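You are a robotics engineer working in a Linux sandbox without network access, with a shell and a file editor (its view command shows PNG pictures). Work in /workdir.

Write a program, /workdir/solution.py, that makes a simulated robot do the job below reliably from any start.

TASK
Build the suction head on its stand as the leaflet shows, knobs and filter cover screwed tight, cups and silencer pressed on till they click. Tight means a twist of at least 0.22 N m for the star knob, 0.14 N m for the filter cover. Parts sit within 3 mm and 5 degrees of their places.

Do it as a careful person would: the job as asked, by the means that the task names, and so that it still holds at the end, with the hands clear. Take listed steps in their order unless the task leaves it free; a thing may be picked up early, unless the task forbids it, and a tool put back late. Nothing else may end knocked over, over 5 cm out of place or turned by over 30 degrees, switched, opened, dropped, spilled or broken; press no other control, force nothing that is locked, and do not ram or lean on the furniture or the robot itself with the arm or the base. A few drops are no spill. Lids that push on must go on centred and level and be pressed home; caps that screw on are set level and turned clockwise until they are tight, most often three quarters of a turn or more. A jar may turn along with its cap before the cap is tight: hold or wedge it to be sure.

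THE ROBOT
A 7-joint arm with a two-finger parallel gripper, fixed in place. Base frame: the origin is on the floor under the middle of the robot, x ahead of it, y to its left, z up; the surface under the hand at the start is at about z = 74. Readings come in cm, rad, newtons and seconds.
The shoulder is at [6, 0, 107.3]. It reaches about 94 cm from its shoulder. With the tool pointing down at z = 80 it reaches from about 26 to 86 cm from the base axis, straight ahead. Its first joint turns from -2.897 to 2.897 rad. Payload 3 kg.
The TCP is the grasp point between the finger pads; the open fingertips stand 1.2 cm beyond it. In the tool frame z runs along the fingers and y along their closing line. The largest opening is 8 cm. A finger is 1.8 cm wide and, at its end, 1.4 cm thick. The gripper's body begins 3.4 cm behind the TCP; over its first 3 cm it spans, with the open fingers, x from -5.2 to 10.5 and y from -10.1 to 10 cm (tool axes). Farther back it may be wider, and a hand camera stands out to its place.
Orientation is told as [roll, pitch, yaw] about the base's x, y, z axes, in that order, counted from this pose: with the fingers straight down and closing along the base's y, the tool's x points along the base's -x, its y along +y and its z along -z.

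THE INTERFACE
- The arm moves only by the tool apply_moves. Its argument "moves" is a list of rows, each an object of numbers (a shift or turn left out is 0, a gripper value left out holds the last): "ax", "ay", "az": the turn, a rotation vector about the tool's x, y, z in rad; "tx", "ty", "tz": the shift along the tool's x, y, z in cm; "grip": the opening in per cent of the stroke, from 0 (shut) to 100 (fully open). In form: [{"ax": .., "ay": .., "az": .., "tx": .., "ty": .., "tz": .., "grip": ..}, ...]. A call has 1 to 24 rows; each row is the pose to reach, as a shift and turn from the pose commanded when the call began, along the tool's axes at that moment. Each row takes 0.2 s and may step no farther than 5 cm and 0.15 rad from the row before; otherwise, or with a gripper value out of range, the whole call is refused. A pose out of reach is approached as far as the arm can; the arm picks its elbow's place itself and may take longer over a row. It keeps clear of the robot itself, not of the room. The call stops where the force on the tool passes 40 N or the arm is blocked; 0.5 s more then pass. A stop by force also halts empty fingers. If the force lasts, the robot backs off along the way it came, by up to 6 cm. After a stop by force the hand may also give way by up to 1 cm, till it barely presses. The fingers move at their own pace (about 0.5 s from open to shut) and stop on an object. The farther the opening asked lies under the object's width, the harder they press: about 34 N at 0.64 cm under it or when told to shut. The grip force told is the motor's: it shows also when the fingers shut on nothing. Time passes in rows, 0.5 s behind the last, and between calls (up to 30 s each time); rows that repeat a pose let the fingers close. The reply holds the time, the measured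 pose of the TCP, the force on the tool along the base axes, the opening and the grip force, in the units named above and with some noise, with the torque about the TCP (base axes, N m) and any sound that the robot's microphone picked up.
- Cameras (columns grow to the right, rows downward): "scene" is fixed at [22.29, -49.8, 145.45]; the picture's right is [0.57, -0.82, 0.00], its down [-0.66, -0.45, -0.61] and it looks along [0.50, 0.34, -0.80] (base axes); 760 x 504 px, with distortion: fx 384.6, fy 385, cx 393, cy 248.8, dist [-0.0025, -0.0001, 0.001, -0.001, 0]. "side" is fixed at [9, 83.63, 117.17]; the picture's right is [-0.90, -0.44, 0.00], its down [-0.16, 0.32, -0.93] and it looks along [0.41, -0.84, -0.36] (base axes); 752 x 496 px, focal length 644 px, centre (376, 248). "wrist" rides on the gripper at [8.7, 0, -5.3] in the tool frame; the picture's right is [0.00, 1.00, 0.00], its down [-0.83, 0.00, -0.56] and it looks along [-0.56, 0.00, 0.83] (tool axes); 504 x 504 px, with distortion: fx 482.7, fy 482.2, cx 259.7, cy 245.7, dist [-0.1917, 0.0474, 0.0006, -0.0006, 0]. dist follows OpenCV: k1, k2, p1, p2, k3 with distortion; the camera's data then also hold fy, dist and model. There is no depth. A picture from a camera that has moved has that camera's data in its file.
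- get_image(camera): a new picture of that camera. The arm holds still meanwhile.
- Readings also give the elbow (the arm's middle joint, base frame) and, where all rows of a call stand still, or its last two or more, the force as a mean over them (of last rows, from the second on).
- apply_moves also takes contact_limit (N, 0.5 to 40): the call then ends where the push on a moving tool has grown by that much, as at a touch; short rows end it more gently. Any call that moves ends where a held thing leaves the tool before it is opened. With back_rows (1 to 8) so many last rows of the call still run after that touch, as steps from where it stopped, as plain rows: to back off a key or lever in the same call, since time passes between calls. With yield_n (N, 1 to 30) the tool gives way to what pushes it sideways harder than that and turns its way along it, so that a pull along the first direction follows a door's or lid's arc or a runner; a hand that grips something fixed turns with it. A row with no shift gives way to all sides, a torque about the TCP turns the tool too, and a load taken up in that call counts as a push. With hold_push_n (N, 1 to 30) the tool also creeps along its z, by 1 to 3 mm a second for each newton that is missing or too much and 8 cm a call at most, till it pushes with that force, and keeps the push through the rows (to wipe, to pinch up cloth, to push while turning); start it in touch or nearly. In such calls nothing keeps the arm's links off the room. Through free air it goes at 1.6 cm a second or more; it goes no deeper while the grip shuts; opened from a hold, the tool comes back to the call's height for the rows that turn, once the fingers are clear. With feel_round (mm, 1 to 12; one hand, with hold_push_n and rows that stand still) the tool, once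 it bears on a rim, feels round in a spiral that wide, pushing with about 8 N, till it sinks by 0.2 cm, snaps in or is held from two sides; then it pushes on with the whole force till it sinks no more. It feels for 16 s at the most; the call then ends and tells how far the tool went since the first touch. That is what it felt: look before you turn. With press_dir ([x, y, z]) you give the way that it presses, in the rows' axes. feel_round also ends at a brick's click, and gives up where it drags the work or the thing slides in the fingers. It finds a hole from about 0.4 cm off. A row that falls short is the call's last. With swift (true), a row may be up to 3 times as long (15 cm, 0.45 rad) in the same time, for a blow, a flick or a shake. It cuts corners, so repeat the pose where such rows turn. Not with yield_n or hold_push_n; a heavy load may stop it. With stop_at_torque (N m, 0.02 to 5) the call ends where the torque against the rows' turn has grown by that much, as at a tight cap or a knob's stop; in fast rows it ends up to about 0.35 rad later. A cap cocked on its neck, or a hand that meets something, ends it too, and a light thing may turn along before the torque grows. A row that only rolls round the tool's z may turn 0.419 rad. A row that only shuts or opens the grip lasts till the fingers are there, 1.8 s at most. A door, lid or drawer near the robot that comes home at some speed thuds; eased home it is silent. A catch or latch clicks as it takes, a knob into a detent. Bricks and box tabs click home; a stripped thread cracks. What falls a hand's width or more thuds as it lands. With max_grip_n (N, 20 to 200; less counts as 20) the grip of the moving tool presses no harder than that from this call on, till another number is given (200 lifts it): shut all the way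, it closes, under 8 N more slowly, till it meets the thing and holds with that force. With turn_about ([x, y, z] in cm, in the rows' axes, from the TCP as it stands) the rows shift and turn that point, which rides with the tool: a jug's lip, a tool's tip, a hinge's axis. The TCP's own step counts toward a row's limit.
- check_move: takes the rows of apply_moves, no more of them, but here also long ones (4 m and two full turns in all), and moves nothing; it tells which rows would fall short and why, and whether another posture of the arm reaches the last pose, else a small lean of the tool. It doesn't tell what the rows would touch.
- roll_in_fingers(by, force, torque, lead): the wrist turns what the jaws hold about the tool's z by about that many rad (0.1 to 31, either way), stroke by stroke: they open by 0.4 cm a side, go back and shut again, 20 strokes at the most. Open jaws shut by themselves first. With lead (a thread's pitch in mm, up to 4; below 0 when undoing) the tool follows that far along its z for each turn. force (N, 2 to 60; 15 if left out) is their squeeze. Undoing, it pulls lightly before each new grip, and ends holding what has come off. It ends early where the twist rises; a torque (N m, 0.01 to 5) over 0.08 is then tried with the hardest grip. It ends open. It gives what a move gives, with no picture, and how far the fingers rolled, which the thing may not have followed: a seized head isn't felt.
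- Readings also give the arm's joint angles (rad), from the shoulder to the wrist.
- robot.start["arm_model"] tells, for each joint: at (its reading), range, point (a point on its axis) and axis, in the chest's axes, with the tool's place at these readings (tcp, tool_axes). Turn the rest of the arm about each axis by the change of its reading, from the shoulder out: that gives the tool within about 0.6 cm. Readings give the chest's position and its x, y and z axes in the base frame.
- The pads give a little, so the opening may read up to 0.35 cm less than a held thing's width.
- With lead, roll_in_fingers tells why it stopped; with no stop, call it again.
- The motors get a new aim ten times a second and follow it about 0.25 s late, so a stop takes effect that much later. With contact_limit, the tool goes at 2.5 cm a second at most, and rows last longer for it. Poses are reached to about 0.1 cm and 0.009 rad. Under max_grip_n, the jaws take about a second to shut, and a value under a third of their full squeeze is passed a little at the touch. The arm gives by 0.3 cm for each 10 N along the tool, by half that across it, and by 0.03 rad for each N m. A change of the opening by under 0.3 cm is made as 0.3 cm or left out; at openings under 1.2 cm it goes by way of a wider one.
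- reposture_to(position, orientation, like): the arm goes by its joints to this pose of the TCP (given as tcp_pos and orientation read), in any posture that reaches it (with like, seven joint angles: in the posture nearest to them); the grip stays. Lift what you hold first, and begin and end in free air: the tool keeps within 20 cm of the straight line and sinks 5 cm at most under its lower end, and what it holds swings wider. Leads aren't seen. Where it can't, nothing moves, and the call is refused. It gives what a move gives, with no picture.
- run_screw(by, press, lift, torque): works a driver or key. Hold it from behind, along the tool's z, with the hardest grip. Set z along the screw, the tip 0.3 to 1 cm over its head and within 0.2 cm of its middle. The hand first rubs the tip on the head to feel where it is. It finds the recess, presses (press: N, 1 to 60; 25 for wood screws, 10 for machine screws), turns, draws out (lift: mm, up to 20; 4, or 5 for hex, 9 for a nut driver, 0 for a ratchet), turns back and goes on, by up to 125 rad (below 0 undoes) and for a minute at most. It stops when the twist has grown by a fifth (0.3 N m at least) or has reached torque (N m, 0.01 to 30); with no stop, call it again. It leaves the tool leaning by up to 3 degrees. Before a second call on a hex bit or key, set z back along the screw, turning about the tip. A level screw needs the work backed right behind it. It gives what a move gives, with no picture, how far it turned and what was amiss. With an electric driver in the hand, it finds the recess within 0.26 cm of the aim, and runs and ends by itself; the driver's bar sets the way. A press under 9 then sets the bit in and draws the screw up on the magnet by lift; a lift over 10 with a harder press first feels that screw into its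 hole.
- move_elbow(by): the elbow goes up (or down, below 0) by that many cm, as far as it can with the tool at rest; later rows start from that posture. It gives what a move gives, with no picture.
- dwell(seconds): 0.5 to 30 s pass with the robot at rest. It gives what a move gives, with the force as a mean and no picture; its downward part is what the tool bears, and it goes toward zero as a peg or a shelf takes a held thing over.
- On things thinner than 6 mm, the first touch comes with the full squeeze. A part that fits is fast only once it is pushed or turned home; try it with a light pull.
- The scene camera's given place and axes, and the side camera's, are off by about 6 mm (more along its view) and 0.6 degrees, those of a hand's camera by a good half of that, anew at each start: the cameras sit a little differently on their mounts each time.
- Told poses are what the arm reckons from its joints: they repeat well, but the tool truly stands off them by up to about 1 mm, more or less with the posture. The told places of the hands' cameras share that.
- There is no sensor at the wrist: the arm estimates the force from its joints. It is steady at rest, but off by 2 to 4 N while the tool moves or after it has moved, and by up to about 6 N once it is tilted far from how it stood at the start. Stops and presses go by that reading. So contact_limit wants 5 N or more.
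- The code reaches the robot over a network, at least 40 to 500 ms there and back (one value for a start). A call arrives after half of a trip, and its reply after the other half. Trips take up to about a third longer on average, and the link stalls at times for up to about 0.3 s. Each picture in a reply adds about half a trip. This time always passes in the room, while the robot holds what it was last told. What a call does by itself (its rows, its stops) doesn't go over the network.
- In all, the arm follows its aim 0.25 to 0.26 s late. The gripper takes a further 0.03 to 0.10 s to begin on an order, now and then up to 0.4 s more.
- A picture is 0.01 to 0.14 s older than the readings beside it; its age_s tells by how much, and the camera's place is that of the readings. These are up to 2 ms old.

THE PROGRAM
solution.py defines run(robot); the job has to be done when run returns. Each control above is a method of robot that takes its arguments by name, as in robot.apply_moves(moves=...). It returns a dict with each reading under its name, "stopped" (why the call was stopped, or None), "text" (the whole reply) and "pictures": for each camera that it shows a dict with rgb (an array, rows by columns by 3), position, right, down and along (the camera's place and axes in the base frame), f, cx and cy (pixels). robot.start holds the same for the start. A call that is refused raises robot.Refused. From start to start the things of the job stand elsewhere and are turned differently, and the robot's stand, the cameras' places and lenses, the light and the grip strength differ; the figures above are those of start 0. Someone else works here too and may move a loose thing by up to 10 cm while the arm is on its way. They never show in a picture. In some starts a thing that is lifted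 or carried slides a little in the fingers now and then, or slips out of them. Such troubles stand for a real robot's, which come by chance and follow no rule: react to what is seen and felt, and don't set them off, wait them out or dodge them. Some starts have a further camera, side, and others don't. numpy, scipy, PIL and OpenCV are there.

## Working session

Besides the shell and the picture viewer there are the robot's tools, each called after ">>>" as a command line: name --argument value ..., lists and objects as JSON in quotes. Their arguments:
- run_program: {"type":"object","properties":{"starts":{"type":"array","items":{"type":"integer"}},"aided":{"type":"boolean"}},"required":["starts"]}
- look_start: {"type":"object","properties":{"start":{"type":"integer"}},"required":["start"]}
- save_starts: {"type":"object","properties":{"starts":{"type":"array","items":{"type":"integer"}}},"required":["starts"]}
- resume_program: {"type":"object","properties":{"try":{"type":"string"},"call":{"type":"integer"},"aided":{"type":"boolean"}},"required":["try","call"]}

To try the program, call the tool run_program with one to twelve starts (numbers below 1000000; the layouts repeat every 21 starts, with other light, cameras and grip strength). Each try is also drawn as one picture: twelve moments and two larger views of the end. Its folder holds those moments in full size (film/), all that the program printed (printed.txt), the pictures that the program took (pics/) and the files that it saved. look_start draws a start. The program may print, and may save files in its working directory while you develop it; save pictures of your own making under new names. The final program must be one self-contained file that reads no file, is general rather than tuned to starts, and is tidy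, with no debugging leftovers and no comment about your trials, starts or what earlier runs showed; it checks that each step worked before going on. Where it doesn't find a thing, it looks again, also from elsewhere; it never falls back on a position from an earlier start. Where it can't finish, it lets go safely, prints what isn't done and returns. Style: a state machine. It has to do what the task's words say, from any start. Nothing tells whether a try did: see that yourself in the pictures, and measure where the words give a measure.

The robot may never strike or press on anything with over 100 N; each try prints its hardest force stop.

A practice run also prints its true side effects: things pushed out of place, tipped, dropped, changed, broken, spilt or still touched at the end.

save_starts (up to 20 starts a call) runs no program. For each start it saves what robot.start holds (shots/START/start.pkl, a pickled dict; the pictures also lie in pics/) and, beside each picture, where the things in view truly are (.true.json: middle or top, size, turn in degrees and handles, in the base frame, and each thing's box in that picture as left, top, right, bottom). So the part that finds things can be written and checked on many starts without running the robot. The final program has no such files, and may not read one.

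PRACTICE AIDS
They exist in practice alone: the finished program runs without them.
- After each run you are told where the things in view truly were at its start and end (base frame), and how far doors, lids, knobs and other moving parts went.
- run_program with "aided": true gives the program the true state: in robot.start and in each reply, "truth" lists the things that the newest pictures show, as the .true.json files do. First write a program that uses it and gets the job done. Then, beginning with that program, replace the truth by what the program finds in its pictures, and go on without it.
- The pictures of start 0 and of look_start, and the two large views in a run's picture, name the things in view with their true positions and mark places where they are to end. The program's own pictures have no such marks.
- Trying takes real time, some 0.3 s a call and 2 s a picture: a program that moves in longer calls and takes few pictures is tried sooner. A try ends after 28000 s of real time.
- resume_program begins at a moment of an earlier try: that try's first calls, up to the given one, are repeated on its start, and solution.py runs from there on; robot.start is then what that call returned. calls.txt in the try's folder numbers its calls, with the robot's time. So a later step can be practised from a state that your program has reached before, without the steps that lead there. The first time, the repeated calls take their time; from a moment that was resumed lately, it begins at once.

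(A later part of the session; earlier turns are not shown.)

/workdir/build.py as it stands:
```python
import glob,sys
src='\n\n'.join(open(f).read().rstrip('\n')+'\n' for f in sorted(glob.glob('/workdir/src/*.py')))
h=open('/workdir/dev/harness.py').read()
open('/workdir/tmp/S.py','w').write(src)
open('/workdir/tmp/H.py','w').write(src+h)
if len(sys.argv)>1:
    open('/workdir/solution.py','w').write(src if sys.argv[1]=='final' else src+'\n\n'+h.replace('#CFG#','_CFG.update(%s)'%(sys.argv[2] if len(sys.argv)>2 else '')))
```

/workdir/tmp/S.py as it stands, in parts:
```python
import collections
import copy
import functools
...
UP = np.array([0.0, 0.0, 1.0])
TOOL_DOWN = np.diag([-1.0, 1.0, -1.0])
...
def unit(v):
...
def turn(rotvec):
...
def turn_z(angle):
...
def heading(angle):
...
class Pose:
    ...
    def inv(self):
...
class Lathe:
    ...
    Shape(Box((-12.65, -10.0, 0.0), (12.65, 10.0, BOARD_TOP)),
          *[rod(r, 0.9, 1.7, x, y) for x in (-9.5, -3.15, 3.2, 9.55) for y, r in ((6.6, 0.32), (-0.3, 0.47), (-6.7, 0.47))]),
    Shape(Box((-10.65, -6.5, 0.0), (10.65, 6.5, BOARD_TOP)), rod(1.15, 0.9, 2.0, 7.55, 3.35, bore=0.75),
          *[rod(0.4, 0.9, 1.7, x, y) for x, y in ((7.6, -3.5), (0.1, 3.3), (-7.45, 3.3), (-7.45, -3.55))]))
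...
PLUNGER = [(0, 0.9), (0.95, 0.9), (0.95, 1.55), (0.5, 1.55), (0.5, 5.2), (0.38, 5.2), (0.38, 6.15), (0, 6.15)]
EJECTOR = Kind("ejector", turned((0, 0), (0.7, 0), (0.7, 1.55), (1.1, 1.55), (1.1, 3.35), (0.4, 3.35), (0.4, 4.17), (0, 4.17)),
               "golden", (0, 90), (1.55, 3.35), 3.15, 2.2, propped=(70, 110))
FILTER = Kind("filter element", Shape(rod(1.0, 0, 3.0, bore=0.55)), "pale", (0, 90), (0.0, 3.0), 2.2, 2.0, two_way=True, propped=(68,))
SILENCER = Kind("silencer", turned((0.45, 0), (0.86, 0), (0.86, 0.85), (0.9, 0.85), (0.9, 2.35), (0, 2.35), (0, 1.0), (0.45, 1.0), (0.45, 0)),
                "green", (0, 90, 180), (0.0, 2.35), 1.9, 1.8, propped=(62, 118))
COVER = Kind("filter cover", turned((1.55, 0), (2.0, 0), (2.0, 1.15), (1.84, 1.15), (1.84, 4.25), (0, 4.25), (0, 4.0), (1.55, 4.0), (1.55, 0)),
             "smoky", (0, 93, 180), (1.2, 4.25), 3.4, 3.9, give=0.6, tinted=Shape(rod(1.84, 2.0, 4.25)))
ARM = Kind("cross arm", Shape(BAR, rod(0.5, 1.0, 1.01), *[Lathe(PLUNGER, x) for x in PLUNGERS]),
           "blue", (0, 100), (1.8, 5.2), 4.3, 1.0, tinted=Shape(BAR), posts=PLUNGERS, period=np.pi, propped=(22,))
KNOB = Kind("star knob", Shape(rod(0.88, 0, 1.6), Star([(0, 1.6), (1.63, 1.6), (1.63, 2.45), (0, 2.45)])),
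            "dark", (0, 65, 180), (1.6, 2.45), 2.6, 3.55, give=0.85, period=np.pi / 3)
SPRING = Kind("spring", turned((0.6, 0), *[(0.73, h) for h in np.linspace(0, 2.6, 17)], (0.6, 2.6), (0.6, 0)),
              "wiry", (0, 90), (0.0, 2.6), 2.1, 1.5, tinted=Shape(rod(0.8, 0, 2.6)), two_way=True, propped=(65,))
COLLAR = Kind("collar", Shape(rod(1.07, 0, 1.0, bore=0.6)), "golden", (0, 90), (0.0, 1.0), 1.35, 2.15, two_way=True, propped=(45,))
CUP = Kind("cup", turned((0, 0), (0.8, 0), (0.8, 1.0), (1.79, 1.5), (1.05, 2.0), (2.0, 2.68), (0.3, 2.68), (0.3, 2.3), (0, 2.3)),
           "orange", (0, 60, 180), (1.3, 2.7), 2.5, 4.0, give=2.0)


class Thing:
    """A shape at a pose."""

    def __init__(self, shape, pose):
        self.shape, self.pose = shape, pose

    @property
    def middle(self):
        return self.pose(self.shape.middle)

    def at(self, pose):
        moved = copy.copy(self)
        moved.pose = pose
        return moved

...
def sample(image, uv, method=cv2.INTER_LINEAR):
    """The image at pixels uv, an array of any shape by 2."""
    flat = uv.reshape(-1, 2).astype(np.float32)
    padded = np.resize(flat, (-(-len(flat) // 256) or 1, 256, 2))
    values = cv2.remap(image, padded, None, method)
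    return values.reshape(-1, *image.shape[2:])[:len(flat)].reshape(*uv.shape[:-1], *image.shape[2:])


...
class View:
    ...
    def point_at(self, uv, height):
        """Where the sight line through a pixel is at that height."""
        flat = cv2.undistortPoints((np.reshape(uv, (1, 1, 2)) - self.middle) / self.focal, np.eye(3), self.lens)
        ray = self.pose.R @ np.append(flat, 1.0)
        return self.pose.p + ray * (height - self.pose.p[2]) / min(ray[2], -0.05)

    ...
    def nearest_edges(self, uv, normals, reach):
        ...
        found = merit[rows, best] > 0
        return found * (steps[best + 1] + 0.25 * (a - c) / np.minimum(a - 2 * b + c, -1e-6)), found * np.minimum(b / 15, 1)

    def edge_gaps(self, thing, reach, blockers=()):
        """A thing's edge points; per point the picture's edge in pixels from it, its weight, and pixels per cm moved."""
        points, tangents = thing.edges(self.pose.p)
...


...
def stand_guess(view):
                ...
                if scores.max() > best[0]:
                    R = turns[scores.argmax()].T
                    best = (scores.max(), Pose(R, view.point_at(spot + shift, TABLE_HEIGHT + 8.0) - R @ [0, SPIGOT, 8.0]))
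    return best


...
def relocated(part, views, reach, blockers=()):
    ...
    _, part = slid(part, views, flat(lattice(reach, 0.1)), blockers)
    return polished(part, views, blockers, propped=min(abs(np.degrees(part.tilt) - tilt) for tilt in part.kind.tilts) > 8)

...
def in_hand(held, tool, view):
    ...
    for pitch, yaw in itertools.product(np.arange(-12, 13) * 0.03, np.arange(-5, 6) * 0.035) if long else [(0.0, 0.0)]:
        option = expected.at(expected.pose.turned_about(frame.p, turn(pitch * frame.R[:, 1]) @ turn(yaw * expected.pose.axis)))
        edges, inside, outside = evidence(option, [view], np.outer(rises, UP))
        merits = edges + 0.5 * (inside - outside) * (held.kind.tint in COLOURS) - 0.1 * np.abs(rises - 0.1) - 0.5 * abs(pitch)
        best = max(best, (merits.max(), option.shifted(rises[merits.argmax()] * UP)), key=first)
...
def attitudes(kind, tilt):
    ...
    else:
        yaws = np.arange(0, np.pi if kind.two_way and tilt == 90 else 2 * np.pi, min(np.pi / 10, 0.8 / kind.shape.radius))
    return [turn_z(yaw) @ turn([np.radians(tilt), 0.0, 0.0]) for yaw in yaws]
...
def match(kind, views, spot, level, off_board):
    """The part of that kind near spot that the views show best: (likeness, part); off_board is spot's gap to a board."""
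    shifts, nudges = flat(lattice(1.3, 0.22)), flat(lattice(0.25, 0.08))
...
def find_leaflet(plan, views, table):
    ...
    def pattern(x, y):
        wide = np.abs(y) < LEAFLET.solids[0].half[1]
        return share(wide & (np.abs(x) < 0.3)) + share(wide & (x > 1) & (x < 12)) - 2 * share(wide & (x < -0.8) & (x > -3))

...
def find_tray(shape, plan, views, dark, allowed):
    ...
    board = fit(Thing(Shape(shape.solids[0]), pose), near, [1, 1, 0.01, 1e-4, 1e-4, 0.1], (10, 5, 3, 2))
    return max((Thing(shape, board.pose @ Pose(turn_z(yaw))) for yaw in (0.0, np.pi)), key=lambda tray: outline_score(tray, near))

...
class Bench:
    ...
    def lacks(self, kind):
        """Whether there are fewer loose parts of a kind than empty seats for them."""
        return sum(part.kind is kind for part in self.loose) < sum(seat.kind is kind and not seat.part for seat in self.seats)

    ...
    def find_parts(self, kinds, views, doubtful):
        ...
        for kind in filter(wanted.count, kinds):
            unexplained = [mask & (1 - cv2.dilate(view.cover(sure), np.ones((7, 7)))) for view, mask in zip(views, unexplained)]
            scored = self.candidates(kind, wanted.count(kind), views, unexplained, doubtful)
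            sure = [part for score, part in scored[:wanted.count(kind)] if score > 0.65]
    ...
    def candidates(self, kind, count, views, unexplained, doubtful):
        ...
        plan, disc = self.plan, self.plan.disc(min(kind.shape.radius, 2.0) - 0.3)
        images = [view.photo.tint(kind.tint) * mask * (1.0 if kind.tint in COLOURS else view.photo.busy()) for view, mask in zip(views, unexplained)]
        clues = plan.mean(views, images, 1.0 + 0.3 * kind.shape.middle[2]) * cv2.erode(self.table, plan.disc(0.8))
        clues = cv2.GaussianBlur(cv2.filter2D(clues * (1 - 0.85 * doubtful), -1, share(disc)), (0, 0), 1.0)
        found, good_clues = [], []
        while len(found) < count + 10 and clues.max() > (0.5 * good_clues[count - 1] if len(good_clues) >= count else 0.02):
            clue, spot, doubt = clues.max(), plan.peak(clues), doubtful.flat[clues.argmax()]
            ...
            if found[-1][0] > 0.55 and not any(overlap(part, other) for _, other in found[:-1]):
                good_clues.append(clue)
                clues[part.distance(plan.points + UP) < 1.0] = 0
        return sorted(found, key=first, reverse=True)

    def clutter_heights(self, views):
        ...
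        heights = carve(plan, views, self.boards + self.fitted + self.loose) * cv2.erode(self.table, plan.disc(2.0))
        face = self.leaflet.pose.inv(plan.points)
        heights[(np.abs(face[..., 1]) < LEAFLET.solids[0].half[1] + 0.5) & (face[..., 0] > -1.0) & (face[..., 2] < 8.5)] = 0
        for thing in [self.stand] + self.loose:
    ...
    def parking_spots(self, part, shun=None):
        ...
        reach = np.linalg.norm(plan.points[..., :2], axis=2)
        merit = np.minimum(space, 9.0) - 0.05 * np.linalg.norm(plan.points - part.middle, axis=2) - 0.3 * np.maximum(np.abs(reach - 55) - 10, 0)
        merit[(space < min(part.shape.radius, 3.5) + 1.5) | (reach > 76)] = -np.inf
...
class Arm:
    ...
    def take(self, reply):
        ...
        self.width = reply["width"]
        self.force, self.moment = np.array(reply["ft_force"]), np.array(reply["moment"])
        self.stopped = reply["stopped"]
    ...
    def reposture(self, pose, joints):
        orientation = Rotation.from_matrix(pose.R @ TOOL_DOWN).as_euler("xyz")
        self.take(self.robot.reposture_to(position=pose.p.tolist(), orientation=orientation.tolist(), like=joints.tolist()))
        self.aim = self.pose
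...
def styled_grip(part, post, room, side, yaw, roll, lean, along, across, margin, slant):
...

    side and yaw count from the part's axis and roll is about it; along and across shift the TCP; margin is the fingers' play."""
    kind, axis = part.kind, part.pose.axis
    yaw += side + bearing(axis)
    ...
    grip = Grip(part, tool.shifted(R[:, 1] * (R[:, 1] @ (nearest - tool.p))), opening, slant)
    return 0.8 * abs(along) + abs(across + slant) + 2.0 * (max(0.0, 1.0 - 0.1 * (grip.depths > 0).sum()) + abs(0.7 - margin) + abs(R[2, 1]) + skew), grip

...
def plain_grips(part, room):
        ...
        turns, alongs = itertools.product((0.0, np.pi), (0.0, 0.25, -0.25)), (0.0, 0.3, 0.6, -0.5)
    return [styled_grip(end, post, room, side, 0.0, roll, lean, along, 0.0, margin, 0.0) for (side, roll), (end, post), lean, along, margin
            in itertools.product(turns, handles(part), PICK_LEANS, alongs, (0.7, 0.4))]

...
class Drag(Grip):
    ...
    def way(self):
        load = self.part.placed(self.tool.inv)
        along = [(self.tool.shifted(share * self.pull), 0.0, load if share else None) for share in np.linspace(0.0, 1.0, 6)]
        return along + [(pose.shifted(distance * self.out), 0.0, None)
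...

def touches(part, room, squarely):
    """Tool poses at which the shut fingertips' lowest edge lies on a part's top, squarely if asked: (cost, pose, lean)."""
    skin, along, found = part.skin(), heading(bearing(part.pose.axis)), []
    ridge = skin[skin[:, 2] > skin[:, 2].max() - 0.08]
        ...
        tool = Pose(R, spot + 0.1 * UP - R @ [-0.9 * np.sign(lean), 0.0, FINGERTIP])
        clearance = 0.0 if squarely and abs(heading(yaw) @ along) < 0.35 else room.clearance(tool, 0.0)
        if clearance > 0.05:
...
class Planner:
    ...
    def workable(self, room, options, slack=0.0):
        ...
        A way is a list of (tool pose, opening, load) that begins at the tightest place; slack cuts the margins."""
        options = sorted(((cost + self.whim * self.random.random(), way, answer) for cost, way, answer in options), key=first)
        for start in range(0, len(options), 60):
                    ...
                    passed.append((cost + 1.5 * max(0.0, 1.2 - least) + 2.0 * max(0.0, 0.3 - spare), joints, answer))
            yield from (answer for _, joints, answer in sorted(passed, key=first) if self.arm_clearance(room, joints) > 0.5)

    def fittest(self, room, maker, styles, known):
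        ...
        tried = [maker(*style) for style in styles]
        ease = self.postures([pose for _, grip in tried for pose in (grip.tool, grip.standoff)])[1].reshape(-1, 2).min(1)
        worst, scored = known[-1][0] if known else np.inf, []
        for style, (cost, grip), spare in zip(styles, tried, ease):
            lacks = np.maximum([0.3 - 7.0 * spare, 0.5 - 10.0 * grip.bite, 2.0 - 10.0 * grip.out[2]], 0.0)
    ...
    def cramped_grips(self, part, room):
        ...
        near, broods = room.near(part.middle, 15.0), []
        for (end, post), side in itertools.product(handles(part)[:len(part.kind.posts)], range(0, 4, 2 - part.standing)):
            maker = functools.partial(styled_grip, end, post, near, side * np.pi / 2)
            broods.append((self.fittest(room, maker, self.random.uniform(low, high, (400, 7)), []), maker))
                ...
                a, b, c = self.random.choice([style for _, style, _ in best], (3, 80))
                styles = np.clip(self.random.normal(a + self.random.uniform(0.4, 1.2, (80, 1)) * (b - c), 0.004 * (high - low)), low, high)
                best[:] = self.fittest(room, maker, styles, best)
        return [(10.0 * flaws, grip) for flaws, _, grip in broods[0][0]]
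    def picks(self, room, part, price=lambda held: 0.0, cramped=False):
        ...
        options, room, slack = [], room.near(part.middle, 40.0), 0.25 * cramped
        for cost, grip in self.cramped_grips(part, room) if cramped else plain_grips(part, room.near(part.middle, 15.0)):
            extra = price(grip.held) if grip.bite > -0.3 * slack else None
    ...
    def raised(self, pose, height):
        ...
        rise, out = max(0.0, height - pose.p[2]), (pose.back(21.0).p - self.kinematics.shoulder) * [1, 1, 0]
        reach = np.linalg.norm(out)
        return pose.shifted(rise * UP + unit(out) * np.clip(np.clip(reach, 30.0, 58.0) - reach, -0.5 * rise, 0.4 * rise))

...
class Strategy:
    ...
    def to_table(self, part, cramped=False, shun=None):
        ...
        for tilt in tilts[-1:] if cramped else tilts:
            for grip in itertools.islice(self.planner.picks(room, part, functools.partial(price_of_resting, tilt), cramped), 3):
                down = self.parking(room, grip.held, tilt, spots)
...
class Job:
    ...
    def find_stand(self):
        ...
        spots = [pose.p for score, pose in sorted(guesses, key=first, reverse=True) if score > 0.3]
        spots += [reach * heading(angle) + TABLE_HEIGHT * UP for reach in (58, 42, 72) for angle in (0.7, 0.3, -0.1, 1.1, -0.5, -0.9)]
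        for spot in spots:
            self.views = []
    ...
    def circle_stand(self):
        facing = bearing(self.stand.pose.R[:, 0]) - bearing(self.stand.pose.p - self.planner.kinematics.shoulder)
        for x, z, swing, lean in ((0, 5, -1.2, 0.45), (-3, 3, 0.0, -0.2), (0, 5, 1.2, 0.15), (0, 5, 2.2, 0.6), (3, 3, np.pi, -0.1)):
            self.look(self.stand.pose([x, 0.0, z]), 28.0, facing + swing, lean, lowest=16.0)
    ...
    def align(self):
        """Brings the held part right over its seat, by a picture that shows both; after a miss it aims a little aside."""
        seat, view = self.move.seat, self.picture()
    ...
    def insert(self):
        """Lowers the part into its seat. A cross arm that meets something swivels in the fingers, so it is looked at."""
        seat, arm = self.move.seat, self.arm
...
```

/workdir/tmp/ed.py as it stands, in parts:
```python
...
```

```bash
cd /workdir; cp -r src tmp/src_pre_tidy; python3 - <<'E'
import sys; sys.path.insert(0,'tmp')
from ed import *
sub('a_base','import collections\n','''"""Builds the suction head on its stand, as a state machine (class Job, at the end).

The wrist camera surveys the table, and models of the stand, the trays and the parts are fitted to its pictures.
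Each part is then taken, set upright first if need be, aligned over its seat, felt into it, and screwed or pressed on.
After any setback the table is surveyed anew. Lengths are in cm, angles in rad unless they are called tilts.
"""
import collections
''')
sub('c_models','''          *[rod(r, 0.9, 1.7, x, y) for x in (-9.5, -3.15, 3.2, 9.55) for y, r in ((6.6, 0.32), (-0.3, 0.47), (-6.7, 0.47))]),''','''          *[rod(r, 0.9, 1.7, x, y) for x in (-9.5, -3.15, 3.2, 9.55)
            for y, r in ((6.6, 0.32), (-0.3, 0.47), (-6.7, 0.47))]),''')
cut('c_models','EJECTOR = Kind(','\n\nclass Thing','''EJECTOR = Kind(
    "ejector", turned((0, 0), (0.7, 0), (0.7, 1.55), (1.1, 1.55), (1.1, 3.35), (0.4, 3.35), (0.4, 4.17), (0, 4.17)),
    "golden", tilts=(0, 90), band=(1.55, 3.35), hold=3.15, width=2.2, propped=(70, 110))
FILTER = Kind(
    "filter element", Shape(rod(1.0, 0, 3.0, bore=0.55)),
    "pale", tilts=(0, 90), band=(0.0, 3.0), hold=2.2, width=2.0, two_way=True, propped=(68,))
SILENCER = Kind(
    "silencer",
    turned((0.45, 0), (0.86, 0), (0.86, 0.85), (0.9, 0.85), (0.9, 2.35), (0, 2.35), (0, 1.0), (0.45, 1.0), (0.45, 0)),
    "green", tilts=(0, 90, 180), band=(0.0, 2.35), hold=1.9, width=1.8, propped=(62, 118))
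COVER = Kind(
    "filter cover",
    turned((1.55, 0), (2.0, 0), (2.0, 1.15), (1.84, 1.15), (1.84, 4.25), (0, 4.25), (0, 4.0), (1.55, 4.0), (1.55, 0)),
    "smoky", tilts=(0, 93, 180), band=(1.2, 4.25), hold=3.4, width=3.9, give=0.6, tinted=Shape(rod(1.84, 2.0, 4.25)))
ARM = Kind(
    "cross arm", Shape(BAR, rod(0.5, 1.0, 1.01), *[Lathe(PLUNGER, x) for x in PLUNGERS]),
    "blue", tilts=(0, 100), band=(1.8, 5.2), hold=4.3, width=1.0, tinted=Shape(BAR), posts=PLUNGERS, period=np.pi,
    propped=(22,))
KNOB = Kind(
    "star knob", Shape(rod(0.88, 0, 1.6), Star([(0, 1.6), (1.63, 1.6), (1.63, 2.45), (0, 2.45)])),
    "dark", tilts=(0, 65, 180), band=(1.6, 2.45), hold=2.6, width=3.55, give=0.85, period=np.pi / 3)
SPRING = Kind(
    "spring", turned((0.6, 0), *[(0.73, h) for h in np.linspace(0, 2.6, 17)], (0.6, 2.6), (0.6, 0)),
    "wiry", tilts=(0, 90), band=(0.0, 2.6), hold=2.1, width=1.5, tinted=Shape(rod(0.8, 0, 2.6)), two_way=True,
    propped=(65,))
COLLAR = Kind(
    "collar", Shape(rod(1.07, 0, 1.0, bore=0.6)),
    "golden", tilts=(0, 90), band=(0.0, 1.0), hold=1.35, width=2.15, two_way=True, propped=(45,))
CUP = Kind(
    "cup", turned((0, 0), (0.8, 0), (0.8, 1.0), (1.79, 1.5), (1.05, 2.0), (2.0, 2.68), (0.3, 2.68), (0.3, 2.3), (0, 2.3)),
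    "orange", tilts=(0, 60, 180), band=(1.3, 2.7), hold=2.5, width=4.0, give=2.0)
'''.replace('''    "cup", turned(''','''    "cup",
    turned('''))
sub('d_vision','''        return found * (steps[best + 1] + 0.25 * (a - c) / np.minimum(a - 2 * b + c, -1e-6)), found * np.minimum(b / 15, 1)''','''        gaps = steps[best + 1] + 0.25 * (a - c) / np.minimum(a - 2 * b + c, -1e-6)
        return found * gaps, found * np.minimum(b / 15, 1)''')
sub('d_vision',"""A thing's edge points; per point the picture's edge in pixels from it, its weight, and pixels per cm moved.""","""A thing's edge points; for each the pixels to the picture's edge, a weight, and pixels per cm moved.""")
sub('d_vision','''                    R = turns[scores.argmax()].T
                    best = (scores.max(), Pose(R, view.point_at(spot + shift, TABLE_HEIGHT + 8.0) - R @ [0, SPIGOT, 8.0]))''','''                    R, spigot = turns[scores.argmax()].T, view.point_at(spot + shift, TABLE_HEIGHT + 8.0)
                    best = (scores.max(), Pose(R, spigot - R @ [0.0, SPIGOT, 8.0]))''')
sub('d_vision','''    flat = uv.reshape(-1, 2).astype(np.float32)
    padded = np.resize(flat, (-(-len(flat) // 256) or 1, 256, 2))''','''    pixels = uv.reshape(-1, 2).astype(np.float32)
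    padded = np.resize(pixels, (-(-len(pixels) // 256) or 1, 256, 2))''')
sub('d_vision','[:len(flat)].reshape','[:len(pixels)].reshape')
sub('d_vision','''        flat = cv2.undistortPoints(''','''        ideal = cv2.undistortPoints(''')
sub('d_vision','np.append(flat, 1.0)','np.append(ideal, 1.0)')
sub('d_vision2','''    return polished(part, views, blockers, propped=min(abs(np.degrees(part.tilt) - tilt) for tilt in part.kind.tilts) > 8)''','''    propped = min(abs(np.degrees(part.tilt) - tilt) for tilt in part.kind.tilts) > 8
    return polished(part, views, blockers, propped)''')
sub('d_vision2','''        option = expected.at(expected.pose.turned_about(frame.p, turn(pitch * frame.R[:, 1]) @ turn(yaw * expected.pose.axis)))''','''        swivel = turn(pitch * frame.R[:, 1]) @ turn(yaw * expected.pose.axis)
        option = expected.at(expected.pose.turned_about(frame.p, swivel))''')
sub('d_vision2','''        merits = edges + 0.5 * (inside - outside) * (held.kind.tint in COLOURS) - 0.1 * np.abs(rises - 0.1) - 0.5 * abs(pitch)''','''        colour = (inside - outside) * (held.kind.tint in COLOURS)
        merits = edges + 0.5 * colour - 0.1 * np.abs(rises - 0.1) - 0.5 * abs(pitch)''')
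sub('d_vision2','''        yaws = np.arange(0, np.pi if kind.two_way and tilt == 90 else 2 * np.pi, min(np.pi / 10, 0.8 / kind.shape.radius))''','''        period = np.pi if kind.two_way and tilt == 90 else 2 * np.pi
        yaws = np.arange(0, period, min(np.pi / 10, 0.8 / kind.shape.radius))''')
sub('d_vision2',"""The part of that kind near spot that the views show best: (likeness, part); off_board is spot's gap to a board.""","""The part of a kind that the views show best near a spot, which is so far off a board: (likeness, part).""")
sub('d_vision2','''        return share(wide & (np.abs(x) < 0.3)) + share(wide & (x > 1) & (x < 12)) - 2 * share(wide & (x < -0.8) & (x > -3))''','''        edge, behind, before = np.abs(x) < 0.3, (x > 1) & (x < 12), (x < -0.8) & (x > -3)
        return share(wide & edge) + share(wide & behind) - 2 * share(wide & before)''')
sub('d_vision2','''    return max((Thing(shape, board.pose @ Pose(turn_z(yaw))) for yaw in (0.0, np.pi)), key=lambda tray: outline_score(tray, near))''','''    trays = [Thing(shape, board.pose @ Pose(turn_z(yaw))) for yaw in (0.0, np.pi)]
    return max(trays, key=lambda tray: outline_score(tray, near))''')
sub('d_vision2','''        return sum(part.kind is kind for part in self.loose) < sum(seat.kind is kind and not seat.part for seat in self.seats)''','''        empty = sum(seat.kind is kind and not seat.part for seat in self.seats)
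        return sum(part.kind is kind for part in self.loose) < empty''')
sub('d_vision2','''            unexplained = [mask & (1 - cv2.dilate(view.cover(sure), np.ones((7, 7)))) for view, mask in zip(views, unexplained)]''','''            unexplained = [mask & (1 - cv2.dilate(view.cover(sure), np.ones((7, 7))))
                           for view, mask in zip(views, unexplained)]''')
sub('d_vision2','''        images = [view.photo.tint(kind.tint) * mask * (1.0 if kind.tint in COLOURS else view.photo.busy()) for view, mask in zip(views, unexplained)]''','''        images = [view.photo.tint(kind.tint) * mask * (1.0 if kind.tint in COLOURS else view.photo.busy())
                  for view, mask in zip(views, unexplained)]''')
sub('d_vision2','''        found, good_clues = [], []
        while len(found) < count + 10 and clues.max() > (0.5 * good_clues[count - 1] if len(good_clues) >= count else 0.02):''','''        found, good_clues, faintest = [], [], 0.02
        while len(found) < count + 10 and clues.max() > faintest:''')
sub('d_vision2','''                good_clues.append(clue)
''','''                good_clues.append(clue)
                faintest = 0.5 * clue if len(good_clues) == count else faintest
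''')
sub('d_vision2','''        face = self.leaflet.pose.inv(plan.points)
        heights[(np.abs(face[..., 1]) < LEAFLET.solids[0].half[1] + 0.5) & (face[..., 0] > -1.0) & (face[..., 2] < 8.5)] = 0''','''        x, y, z = np.moveaxis(self.leaflet.pose.inv(plan.points), -1, 0)
        heights[(np.abs(y) < LEAFLET.solids[0].half[1] + 0.5) & (x > -1.0) & (z < 8.5)] = 0''')
sub('d_vision2','''        merit = np.minimum(space, 9.0) - 0.05 * np.linalg.norm(plan.points - part.middle, axis=2) - 0.3 * np.maximum(np.abs(reach - 55) - 10, 0)''','''        way = np.linalg.norm(plan.points - part.middle, axis=2)
        merit = np.minimum(space, 9.0) - 0.05 * way - 0.3 * np.maximum(np.abs(reach - 55) - 10, 0)''')
sub('e_arm','''        orientation = Rotation.from_matrix(pose.R @ TOOL_DOWN).as_euler("xyz")
        self.take(self.robot.reposture_to(position=pose.p.tolist(), orientation=orientation.tolist(), like=joints.tolist()))''','''        orientation = Rotation.from_matrix(pose.R @ TOOL_DOWN).as_euler("xyz").tolist()
        self.take(self.robot.reposture_to(position=pose.p.tolist(), orientation=orientation, like=joints.tolist()))''')
sub('e_arm','''        self.force, self.moment = np.array(reply["ft_force"]), np.array(reply["moment"])''','''        self.moment = np.array(reply["moment"])''')
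sub('f_plan','''    side and yaw count from the part's axis and roll is about it; along and across shift the TCP; margin is the fingers' play."""''','''    side and yaw count from the part's axis and roll is about it; along and across shift the TCP;
    margin is the play of each finger."""''')
sub('f_plan','''    return 0.8 * abs(along) + abs(across + slant) + 2.0 * (max(0.0, 1.0 - 0.1 * (grip.depths > 0).sum()) + abs(0.7 - margin) + abs(R[2, 1]) + skew), grip''','''    shallow = max(0.0, 1.0 - 0.1 * (grip.depths > 0).sum())
    return 0.8 * abs(along) + abs(across + slant) + 2.0 * (shallow + abs(0.7 - margin) + abs(R[2, 1]) + skew), grip''')
sub('f_plan','''    return [styled_grip(end, post, room, side, 0.0, roll, lean, along, 0.0, margin, 0.0) for (side, roll), (end, post), lean, along, margin
            in itertools.product(turns, handles(part), PICK_LEANS, alongs, (0.7, 0.4))]''','''    styles = itertools.product(turns, handles(part), PICK_LEANS, alongs, (0.7, 0.4))
    return [styled_grip(end, post, room, side, 0.0, roll, lean, along, 0.0, margin, 0.0)
            for (side, roll), (end, post), lean, along, margin in styles]''')
cut('f_plan','        load = self.part.placed(self.tool.inv)\n        along','\n\ndef touches','''        load, poses = self.part.placed(self.tool.inv), [self.tool.shifted(step / 5 * self.pull) for step in range(6)]
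        ends = [pose.shifted(distance * self.out) for distance in (2.0, 4.5, STANDOFF) for pose in (poses[-1], poses[0])]
        return [(self.tool, 0.0, None)] + [(pose, 0.0, load) for pose in poses[1:]] + [(pose, 0.0, None) for pose in ends]
'''.replace('''        ends = [pose.shifted(distance * self.out) for distance in (2.0, 4.5, STANDOFF) for pose in (poses[-1], poses[0])]
        return [(self.tool, 0.0, None)] + [(pose, 0.0, load) for pose in poses[1:]] + [(pose, 0.0, None) for pose in ends]
''','''        off = [(pose.shifted(distance * self.out), 0.0, None)
               for distance in (2.0, 4.5, STANDOFF) for pose in (poses[-1], poses[0])]
        return [(self.tool, 0.0, None)] + [(pose, 0.0, load) for pose in poses[1:]] + off
'''))
sub('f_plan',"""Tool poses at which the shut fingertips' lowest edge lies on a part's top, squarely if asked: (cost, pose, lean).""","""Tool poses with the shut fingertips' lowest edge on a part's top, across it if asked: (cost, pose, lean).""")
sub('f_plan','def touches(part, room, squarely):','def touches(part, room, across):')
sub('f_plan','0.0 if squarely and','0.0 if across and')
sub('f_plan','''        options = sorted(((cost + self.whim * self.random.random(), way, answer) for cost, way, answer in options), key=first)''','''        options = [(cost + self.whim * self.random.random(), way, answer) for cost, way, answer in options]
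        options.sort(key=first)''')
sub('f_plan','''            yield from (answer for _, joints, answer in sorted(passed, key=first) if self.arm_clearance(room, joints) > 0.5)''','''            passed.sort(key=first)
            yield from (answer for _, joints, answer in passed if self.arm_clearance(room, joints) > 0.5)''')
sub('f_plan','''        ease = self.postures([pose for _, grip in tried for pose in (grip.tool, grip.standoff)])[1].reshape(-1, 2).min(1)
''','''        _, ease = self.postures([pose for _, grip in tried for pose in (grip.tool, grip.standoff)])
''')
sub('f_plan','in zip(styles, tried, ease):','in zip(styles, tried, ease.reshape(-1, 2).min(1)):')
sub('f_plan','''        for (end, post), side in itertools.product(handles(part)[:len(part.kind.posts)], range(0, 4, 2 - part.standing)):
            maker = functools.partial(styled_grip, end, post, near, side * np.pi / 2)''','''        sides = np.arange(0, 2 * np.pi, np.pi / 2 if part.standing else np.pi)
        for (end, post), side in itertools.product(handles(part)[:len(part.kind.posts)], sides):
            maker = functools.partial(styled_grip, end, post, near, side)''')
sub('f_plan','''                styles = np.clip(self.random.normal(a + self.random.uniform(0.4, 1.2, (80, 1)) * (b - c), 0.004 * (high - low)), low, high)
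                best[:] = self.fittest(room, maker, styles, best)''','''                styles = self.random.normal(a + self.random.uniform(0.4, 1.2, (80, 1)) * (b - c), 0.004 * (high - low))
                best[:] = self.fittest(room, maker, np.clip(styles, low, high), best)''')
sub('f_plan','''        for cost, grip in self.cramped_grips(part, room) if cramped else plain_grips(part, room.near(part.middle, 15.0)):''','''        grips = self.cramped_grips(part, room) if cramped else plain_grips(part, room.near(part.middle, 15.0))
        for cost, grip in grips:''')
sub('f_plan','''        reach = np.linalg.norm(out)
        return pose.shifted(rise * UP + unit(out) * np.clip(np.clip(reach, 30.0, 58.0) - reach, -0.5 * rise, 0.4 * rise))''','''        wanting = np.clip(np.linalg.norm(out), 30.0, 58.0) - np.linalg.norm(out)
        return pose.shifted(rise * UP + unit(out) * np.clip(wanting, -0.5 * rise, 0.4 * rise))''')
sub('f_plan','''            for grip in itertools.islice(self.planner.picks(room, part, functools.partial(price_of_resting, tilt), cramped), 3):''','''            grips = self.planner.picks(room, part, functools.partial(price_of_resting, tilt), cramped)
            for grip in itertools.islice(grips, 3):''')
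sub('g_job','''        spots += [reach * heading(angle) + TABLE_HEIGHT * UP for reach in (58, 42, 72) for angle in (0.7, 0.3, -0.1, 1.1, -0.5, -0.9)]''','''        spots += [reach * heading(angle) + TABLE_HEIGHT * UP
                  for reach in (58, 42, 72) for angle in (0.7, 0.3, -0.1, 1.1, -0.5, -0.9)]''')
sub('g_job','''        for x, z, swing, lean in ((0, 5, -1.2, 0.45), (-3, 3, 0.0, -0.2), (0, 5, 1.2, 0.15), (0, 5, 2.2, 0.6), (3, 3, np.pi, -0.1)):''','''        looks = ((0, 5, -1.2, 0.45), (-3, 3, 0.0, -0.2), (0, 5, 1.2, 0.15), (0, 5, 2.2, 0.6), (3, 3, np.pi, -0.1))
        for x, z, swing, lean in looks:''')
sub('g_job',"""Brings the held part right over its seat, by a picture that shows both; after a miss it aims a little aside.""","""Brings the held part right over its seat by a picture of both; after a miss it aims a little aside.""")
sub('g_job',"""Lowers the part into its seat. A cross arm that meets something swivels in the fingers, so it is looked at.""","""Lowers the part into its seat. A cross arm that meets something swivels in the grip, so it is looked at.""")
E
python3 build.py; awk 'length>120{print FILENAME":"FNR": "$0}' src/*.py; grep -n 'arm\.force\|\.force\b' src/*.py dev/harness.py; cd tmp; timeout 500 python3 t25.py 11 12 18
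```

```text
11 39s lifts 23 len 850 height 15.8 DRAG coll missing spring
12 44s lifts 24 len 851 height 15.9 
18 47s lifts 26 len 1030 height 16.6 DRAG spri
```

```bash
cd /workdir; python3 build.py dev "most=6"; rm -f runs/019_*/*.pk runs/021_*/{study,rel,hand,seen}_*.pk
```

```text
(no output)
```

>>> run_program --starts '[42,47,49,54,46,58,45,60]' --aided true

```text
start 42: the simulator could not run this start; take another

start 47: the simulator could not run this start; take another

start 49: the program ran to its end; ended at 1978 s after 916 calls; force stops 0; side effects: none; picture: runs/027_start49/film.png
truly, at the start (base frame, cm): cross arm middle [41.7, 13.9, 77.1], turned 0.0 degrees; plunger spring middle [37.5, 10.1, 75.3], turned -62.0 degrees; brass collar middle [50.7, 22.2, 74.5], turned -80.0 degrees; plunger spring middle [59.6, 22.0, 75.3], turned 106.0 degrees; brass collar middle [70.1, 26.9, 74.5], turned 142.0 degrees; cross arm middle [49.5, -3.8, 77.1], turned 34.0 degrees; plunger spring middle [66.5, 7.2, 75.3], turned 87.0 degrees; brass collar middle [80.0, 42.2, 74.5], turned 114.0 degrees; plunger spring middle [80.0, 34.1, 75.3], turned -9.0 degrees; brass collar middle [65.7, 14.7, 74.5], turned 87.0 degrees; filter element middle [60.6, -15.3, 75.5], turned -73.0 degrees; vacuum ejector middle [63.0, -7.1, 76.1], turned -54.0 degrees; star knob middle [71.9, 0.5, 75.2], turned -52.0 degrees; bellows cup middle [57.3, 58.2, 75.3], turned 111.0 degrees; bellows cup middle [48.9, 40.7, 76.3], turned -23.0 degrees; star knob middle [76.5, -26.7, 75.2], turned 67.0 degrees
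truly, at the end (base frame, cm): cross arm middle [56.0, 20.5, 84.1], turned 90.0 degrees; plunger spring middle [62.4, 1.6, 83.9], turned -75.0 degrees; brass collar middle [62.5, 1.5, 85.7], turned -109.0 degrees; plunger spring middle [49.5, 20.5, 83.9], turned 46.0 degrees; brass collar middle [49.5, 20.4, 85.7], turned 157.0 degrees; cross arm middle [55.9, 1.5, 84.1], turned 90.0 degrees; plunger spring middle [49.5, 1.5, 83.9], turned -109.0 degrees; brass collar middle [62.5, 20.5, 85.7], turned 128.0 degrees; plunger spring middle [62.5, 20.5, 83.9], turned 22.0 degrees; brass collar middle [49.5, 1.5, 85.7], turned -64.0 degrees; filter element middle [56.0, 13.6, 83.3], turned 2.0 degrees; vacuum ejector middle [56.0, 7.5, 83.1], turned -39.0 degrees; star knob middle [56.0, 1.5, 83.4], turned -83.0 degrees; bellows cup middle [62.5, 20.5, 87.6], turned 82.0 degrees; bellows cup middle [62.4, 1.5, 87.6], turned -23.0 degrees; star knob middle [56.0, 20.5, 83.4], turned 51.0 degrees
Setback in grasp: the collar has slipped out
Setback in grasp: the collar has slipped out
The suction head is built.

start 54: the simulator could not run this start; take another

start 46: the simulator could not run this start; take another

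start 58: the program ran to its end; ended at 1826 s after 757 calls; force stops 0; side effects: none; picture: runs/027_start58/film.png
truly, at the start (base frame, cm): cross arm middle [60.3, 20.7, 77.1], turned -36.0 degrees; plunger spring middle [45.1, 33.9, 76.3], turned 65.0 degrees; brass collar middle [5.1, 53.5, 74.5], turned 91.0 degrees; plunger spring middle [16.4, 54.7, 76.3], turned 120.0 degrees; brass collar middle [38.2, 32.1, 74.5], turned 77.0 degrees; cross arm middle [65.6, 17.8, 77.1], turned -45.0 degrees; plunger spring middle [17.0, 65.0, 75.3], turned 29.0 degrees; brass collar middle [18.5, 41.1, 74.5], turned 28.0 degrees; plunger spring middle [26.0, 73.0, 75.3], turned 105.0 degrees; brass collar middle [21.2, 48.0, 75.5], turned 8.0 degrees; filter element middle [66.1, -4.1, 75.5], turned -177.0 degrees; vacuum ejector middle [76.9, -9.1, 76.1], turned 100.0 degrees; star knob middle [78.1, 8.1, 76.2], turned -87.0 degrees; bellows cup middle [39.8, 36.8, 75.4], turned 62.0 degrees; bellows cup middle [11.1, 48.7, 75.3], turned -145.0 degrees; star knob middle [91.2, 8.9, 75.2], turned -26.0 degrees
truly, at the end (base frame, cm): cross arm middle [56.3, 30.1, 84.1], turned -45.0 degrees; plunger spring middle [51.7, 25.4, 83.9], turned 109.0 degrees; brass collar middle [47.3, 48.1, 85.7], turned 43.0 degrees; plunger spring middle [60.8, 34.7, 83.9], turned 140.0 degrees; brass collar middle [51.6, 25.5, 85.7], turned 8.0 degrees; cross arm middle [42.7, 43.5, 84.1], turned -44.0 degrees; plunger spring middle [47.3, 48.1, 83.9], turned -24.0 degrees; brass collar middle [60.8, 34.7, 85.7], turned -16.0 degrees; plunger spring middle [38.3, 38.8, 83.9], turned 31.0 degrees; brass collar middle [38.3, 38.8, 85.7], turned -13.0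 degrees; filter element middle [47.7, 38.5, 83.3], turned -132.0 degrees; vacuum ejector middle [52.0, 34.3, 83.1], turned 146.0 degrees; star knob middle [56.2, 30.1, 83.4], turned -124.0 degrees; bellows cup middle [47.3, 48.1, 87.6], turned 133.0 degrees; bellows cup middle [38.2, 38.8, 87.6], turned -176.0 degrees; star knob middle [42.8, 43.5, 83.4], turned 53.0 degrees
The suction head is built.

start 45: the simulator could not run this start; take another

start 60: the simulator could not run this start; take another
```

```bash
cd /workdir; ls runs | tail -20; for d in runs/027_*; do echo $d; ls $d | head -8; wc -l $d/log.txt 2>/dev/null; done; df -h /workdir /tmp; free -m; wc -l solution.py src/*.py
```

```text
024_start14
024_start17
024_start19
024_start9
025_start14
026_start22
026_start27
026_start29
026_start32
026_start35
026_start36
026_start41
027_start42
027_start45
027_start46
027_start47
027_start49
027_start54
027_start58
027_start60
runs/027_start42
hand_0074.pk
hand_0093.pk
hand_0112.pk
hand_0204.pk
hand_0228.pk
hand_0234.pk
log.txt
pics
312 runs/027_start42/log.txt
runs/027_start45
hand_0124.pk
hand_0143.pk
hand_0162.pk
log.txt
pics
printed.txt
rel_0069.pk
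rel_0082.pk
258 runs/027_start45/log.txt
runs/027_start46
hand_0114.pk
hand_0133.pk
hand_0152.pk
log.txt
pics
printed.txt
rel_0073.pk
rel_0088.pk
282 runs/027_start46/log.txt
runs/027_start47
log.txt
pics
printed.txt
rel_0069.pk
rel_0082.pk
rel_0084.pk
rel_0097.pk
rel_0099.pk
205 runs/027_start47/log.txt
runs/027_start49
calls.txt
film
film.png
hand_0124.pk
hand_0143.pk
hand_0162.pk
hand_0280.pk
hand_0304.pk
1155 runs/027_start49/log.txt
runs/027_start54
hand_0120.pk
hand_0139.pk
hand_0158.pk
log.txt
pics
printed.txt
rel_0064.pk
rel_0077.pk
265 runs/027_start54/log.txt
runs/027_start58
calls.txt
film
film.png
hand_0112.pk
hand_0131.pk
hand_0150.pk
hand_0152.pk
hand_0250.pk
1027 runs/027_start58/log.txt
runs/027_start60
log.txt
pics
printed.txt
rel_0070.pk
rel_0084.pk
rel_0086.pk
rel_0151.pk
seen_0140.pk
170 runs/027_start60/log.txt
Filesystem      Size  Used Avail Use% Mounted on
/dev/vda        252G   13G   69G  16% /
/dev/vda        252G   13G   69G  16% /
               total        used        free      shared  buff/cache   available
Mem:            3984         374        2948          13         898        3610
Swap:              0           0           0
  2443 solution.py
   295 src/a_base.py
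    63 src/b_kin.py
   222 src/c_models.py
   253 src/d_vision.py
   394 src/d_vision2.py
    90 src/e_arm.py
   501 src/f_plan.py
   512 src/g_job.py
  4773 total
```

```bash
cd /workdir; for s in 42 45 46 47 54 60; do echo == $s; ls -l --time-style=full-iso runs/027_start$s | awk '{print $7,$9,$5}' | sort | sed -n '2p;$p'; tail -n 4 runs/027_start$s/log.txt | cut -c1-220; echo -- printed; tail -n 5 runs/027_start$s/printed.txt | cut -c1-200; done; for s in 49 58; do echo == $s;  ls -l --time-style=full-iso runs/027_start$s | awk '{print $7,$9,$5}' | sort | sed -n '2p;$p'; done; dmesg 2>/dev/null | tail -5
```

```text
== 42
19:33:48.584952478 solution.py 119082
19:48:56.170443451 pics 4096
 246  532.1       . apply 5  [ 54.28 -32.86  85.47] F [ 1.  1. -5.] Mz -0.06 w 0.96 g 44 q [-0.4  0.5 -0.3  1.9  0.4  1.   0.5] 
 246  532.1 CARRY 
 247  536.4       . apply 16  [57.5   5.57 90.54] F [ 1. -1. -6.] Mz -0.14 w 0.96 g 44 q [0.1 0.3 0.  2.1 0.  1.1 0.1] 
 247  536.4 ALIGN 
-- printed
== 45
19:33:12.637654880 solution.py 119082
19:48:55.243764913 log.txt 27940
 219  528.4       . apply 1  [40.7  45.58 84.67] F [1. 2. 1.] Mz 0.10 w 4.75 g 0 q [ 0.1  0.6  0.8  2.1 -0.6  0.7 -2.4] 
 219  528.4 CHECK_SCREW 
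 220  529.9       . apply 4  [40.74 45.55 89.53] F [2. 1. 0.] Mz 0.21 w 4.75 g 0 q [ 0.1  0.5  0.9  2.1 -0.5  0.8 -2.5] 
 220  529.9 CHOOSE cpu 124 mem 524
-- printed
== 46
19:33:12.867051517 solution.py 119082
19:48:25.999763844 study_0263.pk 31467975
 262  572.9       . apply 13  [54.72 49.12 93.66] F [-0.  1.  0.] Mz -0.06 w 8.00 g 0 q [ 0.5  0.7  0.4  1.4 -0.3  1.2 -3. ] 
 263  572.9 STUDY 
 263  572.9     seen_at silencer 3.35 0.00
 263  572.9     seen_at silencer 3.6 0.00
-- printed
Setback in park: the silencer has slipped out
== 47
19:33:12.250917533 solution.py 119082
19:49:16.417179025 pics 4096
 203  518.8       . apply 12 {'contact_limit': 5.0} [45.45 25.71 76.75] F [2. 1. 1.] Mz 0.16 w 1.73 g 35 q [ 1.1  0.5 -0.5  2.6 -0.2 -0.1  0.9] 
 204  521.5       . apply 11 {'contact_limit': 5.0} [45.52 25.83 75.49] F [ 1.  1. -0.] Mz 0.04 w 1.73 g 35 q [ 1.   0.5 -0.4  2.6 -0.2 -0.1  0.9] row 10: the force on the tool changed by as much as was asked
 205  522.5       . apply 1  [45.52 25.83 75.49] F [ 1.  1. -0.] Mz 0.05 w 2.62 g 0 q [ 1.   0.5 -0.4  2.6 -0.2 -0.1  0.9] 
 206  524.2       . apply 5  [43.29 25.83 82.61] F [2. 0. 1.] Mz 0.13 w 2.62 g 0 q [ 1.3  0.3 -0.7  2.7 -0.2  0.   0.9] 
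-- printed
Setback in grasp: the collar has slipped out
== 54
19:33:12.953616462 solution.py 119082
19:59:03.159787132 log.txt 29105
 223  522.5       . apply 4  [60.86 18.58 89.56] F [ 1.  0. -2.] Mz -0.18 w 4.74 g 0 q [-0.3  0.4  0.7  2.1 -0.4  0.7 -2.6] 
 223  522.5 CHOOSE cpu 124 mem 503
 223  522.5   >> silencer [56.55 -5.2  74.95] t90 to table 90 yaw/lean [-0.48 -0.  ] open 2.6 slant 0.00 skew -0.00 at [ -4.46 -21.3    0.9 ]
 223  522.5 APPROACH 
-- printed
== 60
19:33:48.238381358 solution.py 119082
19:59:01.835787084 study_0214.pk 41035028
 207  515.6       . apply 19  [85.82 18.06 87.65] F [ 1. -1. -1.] Mz -0.07 w 7.96 g 0 q [ 0.4  1.2 -0.4  0.8  0.3  1.1  0.8] 
 209  520.3       . apply 15  [87.16 10.31 87.67] F [ 1. -1.  0.] Mz -0.13 w 7.96 g 0 q [ 0.2  1.1 -0.1  0.8  0.3  1.1 -1. ] 
 211  524.3       . apply 14  [53.05 37.54 88.14] F [ 0. -1. -1.] Mz 0.06 w 7.96 g 0 q [ 0.9  0.5 -0.3  1.9  0.3  0.9  0.6] 
 213  529.5       . apply 15  [54.51 35.65 88.11] F [ 1. -1. -1.] Mz 0.12 w 7.96 g 0 q [ 0.8  0.5 -0.1  1.9 -0.1  0.9 -0.8] 
-- printed
== 49
00:00:00.000000000 calls.txt 21976
20:27:05.571848623 film 4096
== 58
00:00:00.000000000 calls.txt 18137
20:24:30.135842942 film 4096
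```

```bash
cd /workdir; cat build.py; du -sh runs/027_start49 runs/027_start49/pics; ls runs/027_start49/pics | wc -l; du -sh runs
```

```text
import glob,sys
src='\n\n'.join(open(f).read().rstrip('\n')+'\n' for f in sorted(glob.glob('/workdir/src/*.py')))
h=open('/workdir/dev/harness.py').read()
open('/workdir/tmp/S.py','w').write(src)
open('/workdir/tmp/H.py','w').write(src+h)
if len(sys.argv)>1:
    open('/workdir/solution.py','w').write(src if sys.argv[1]=='final' else src+'\n\n'+h.replace('#CFG#','_CFG.update(%s)'%(sys.argv[2] if len(sys.argv)>2 else '')))
358M	runs/027_start49
308
11G	runs
```

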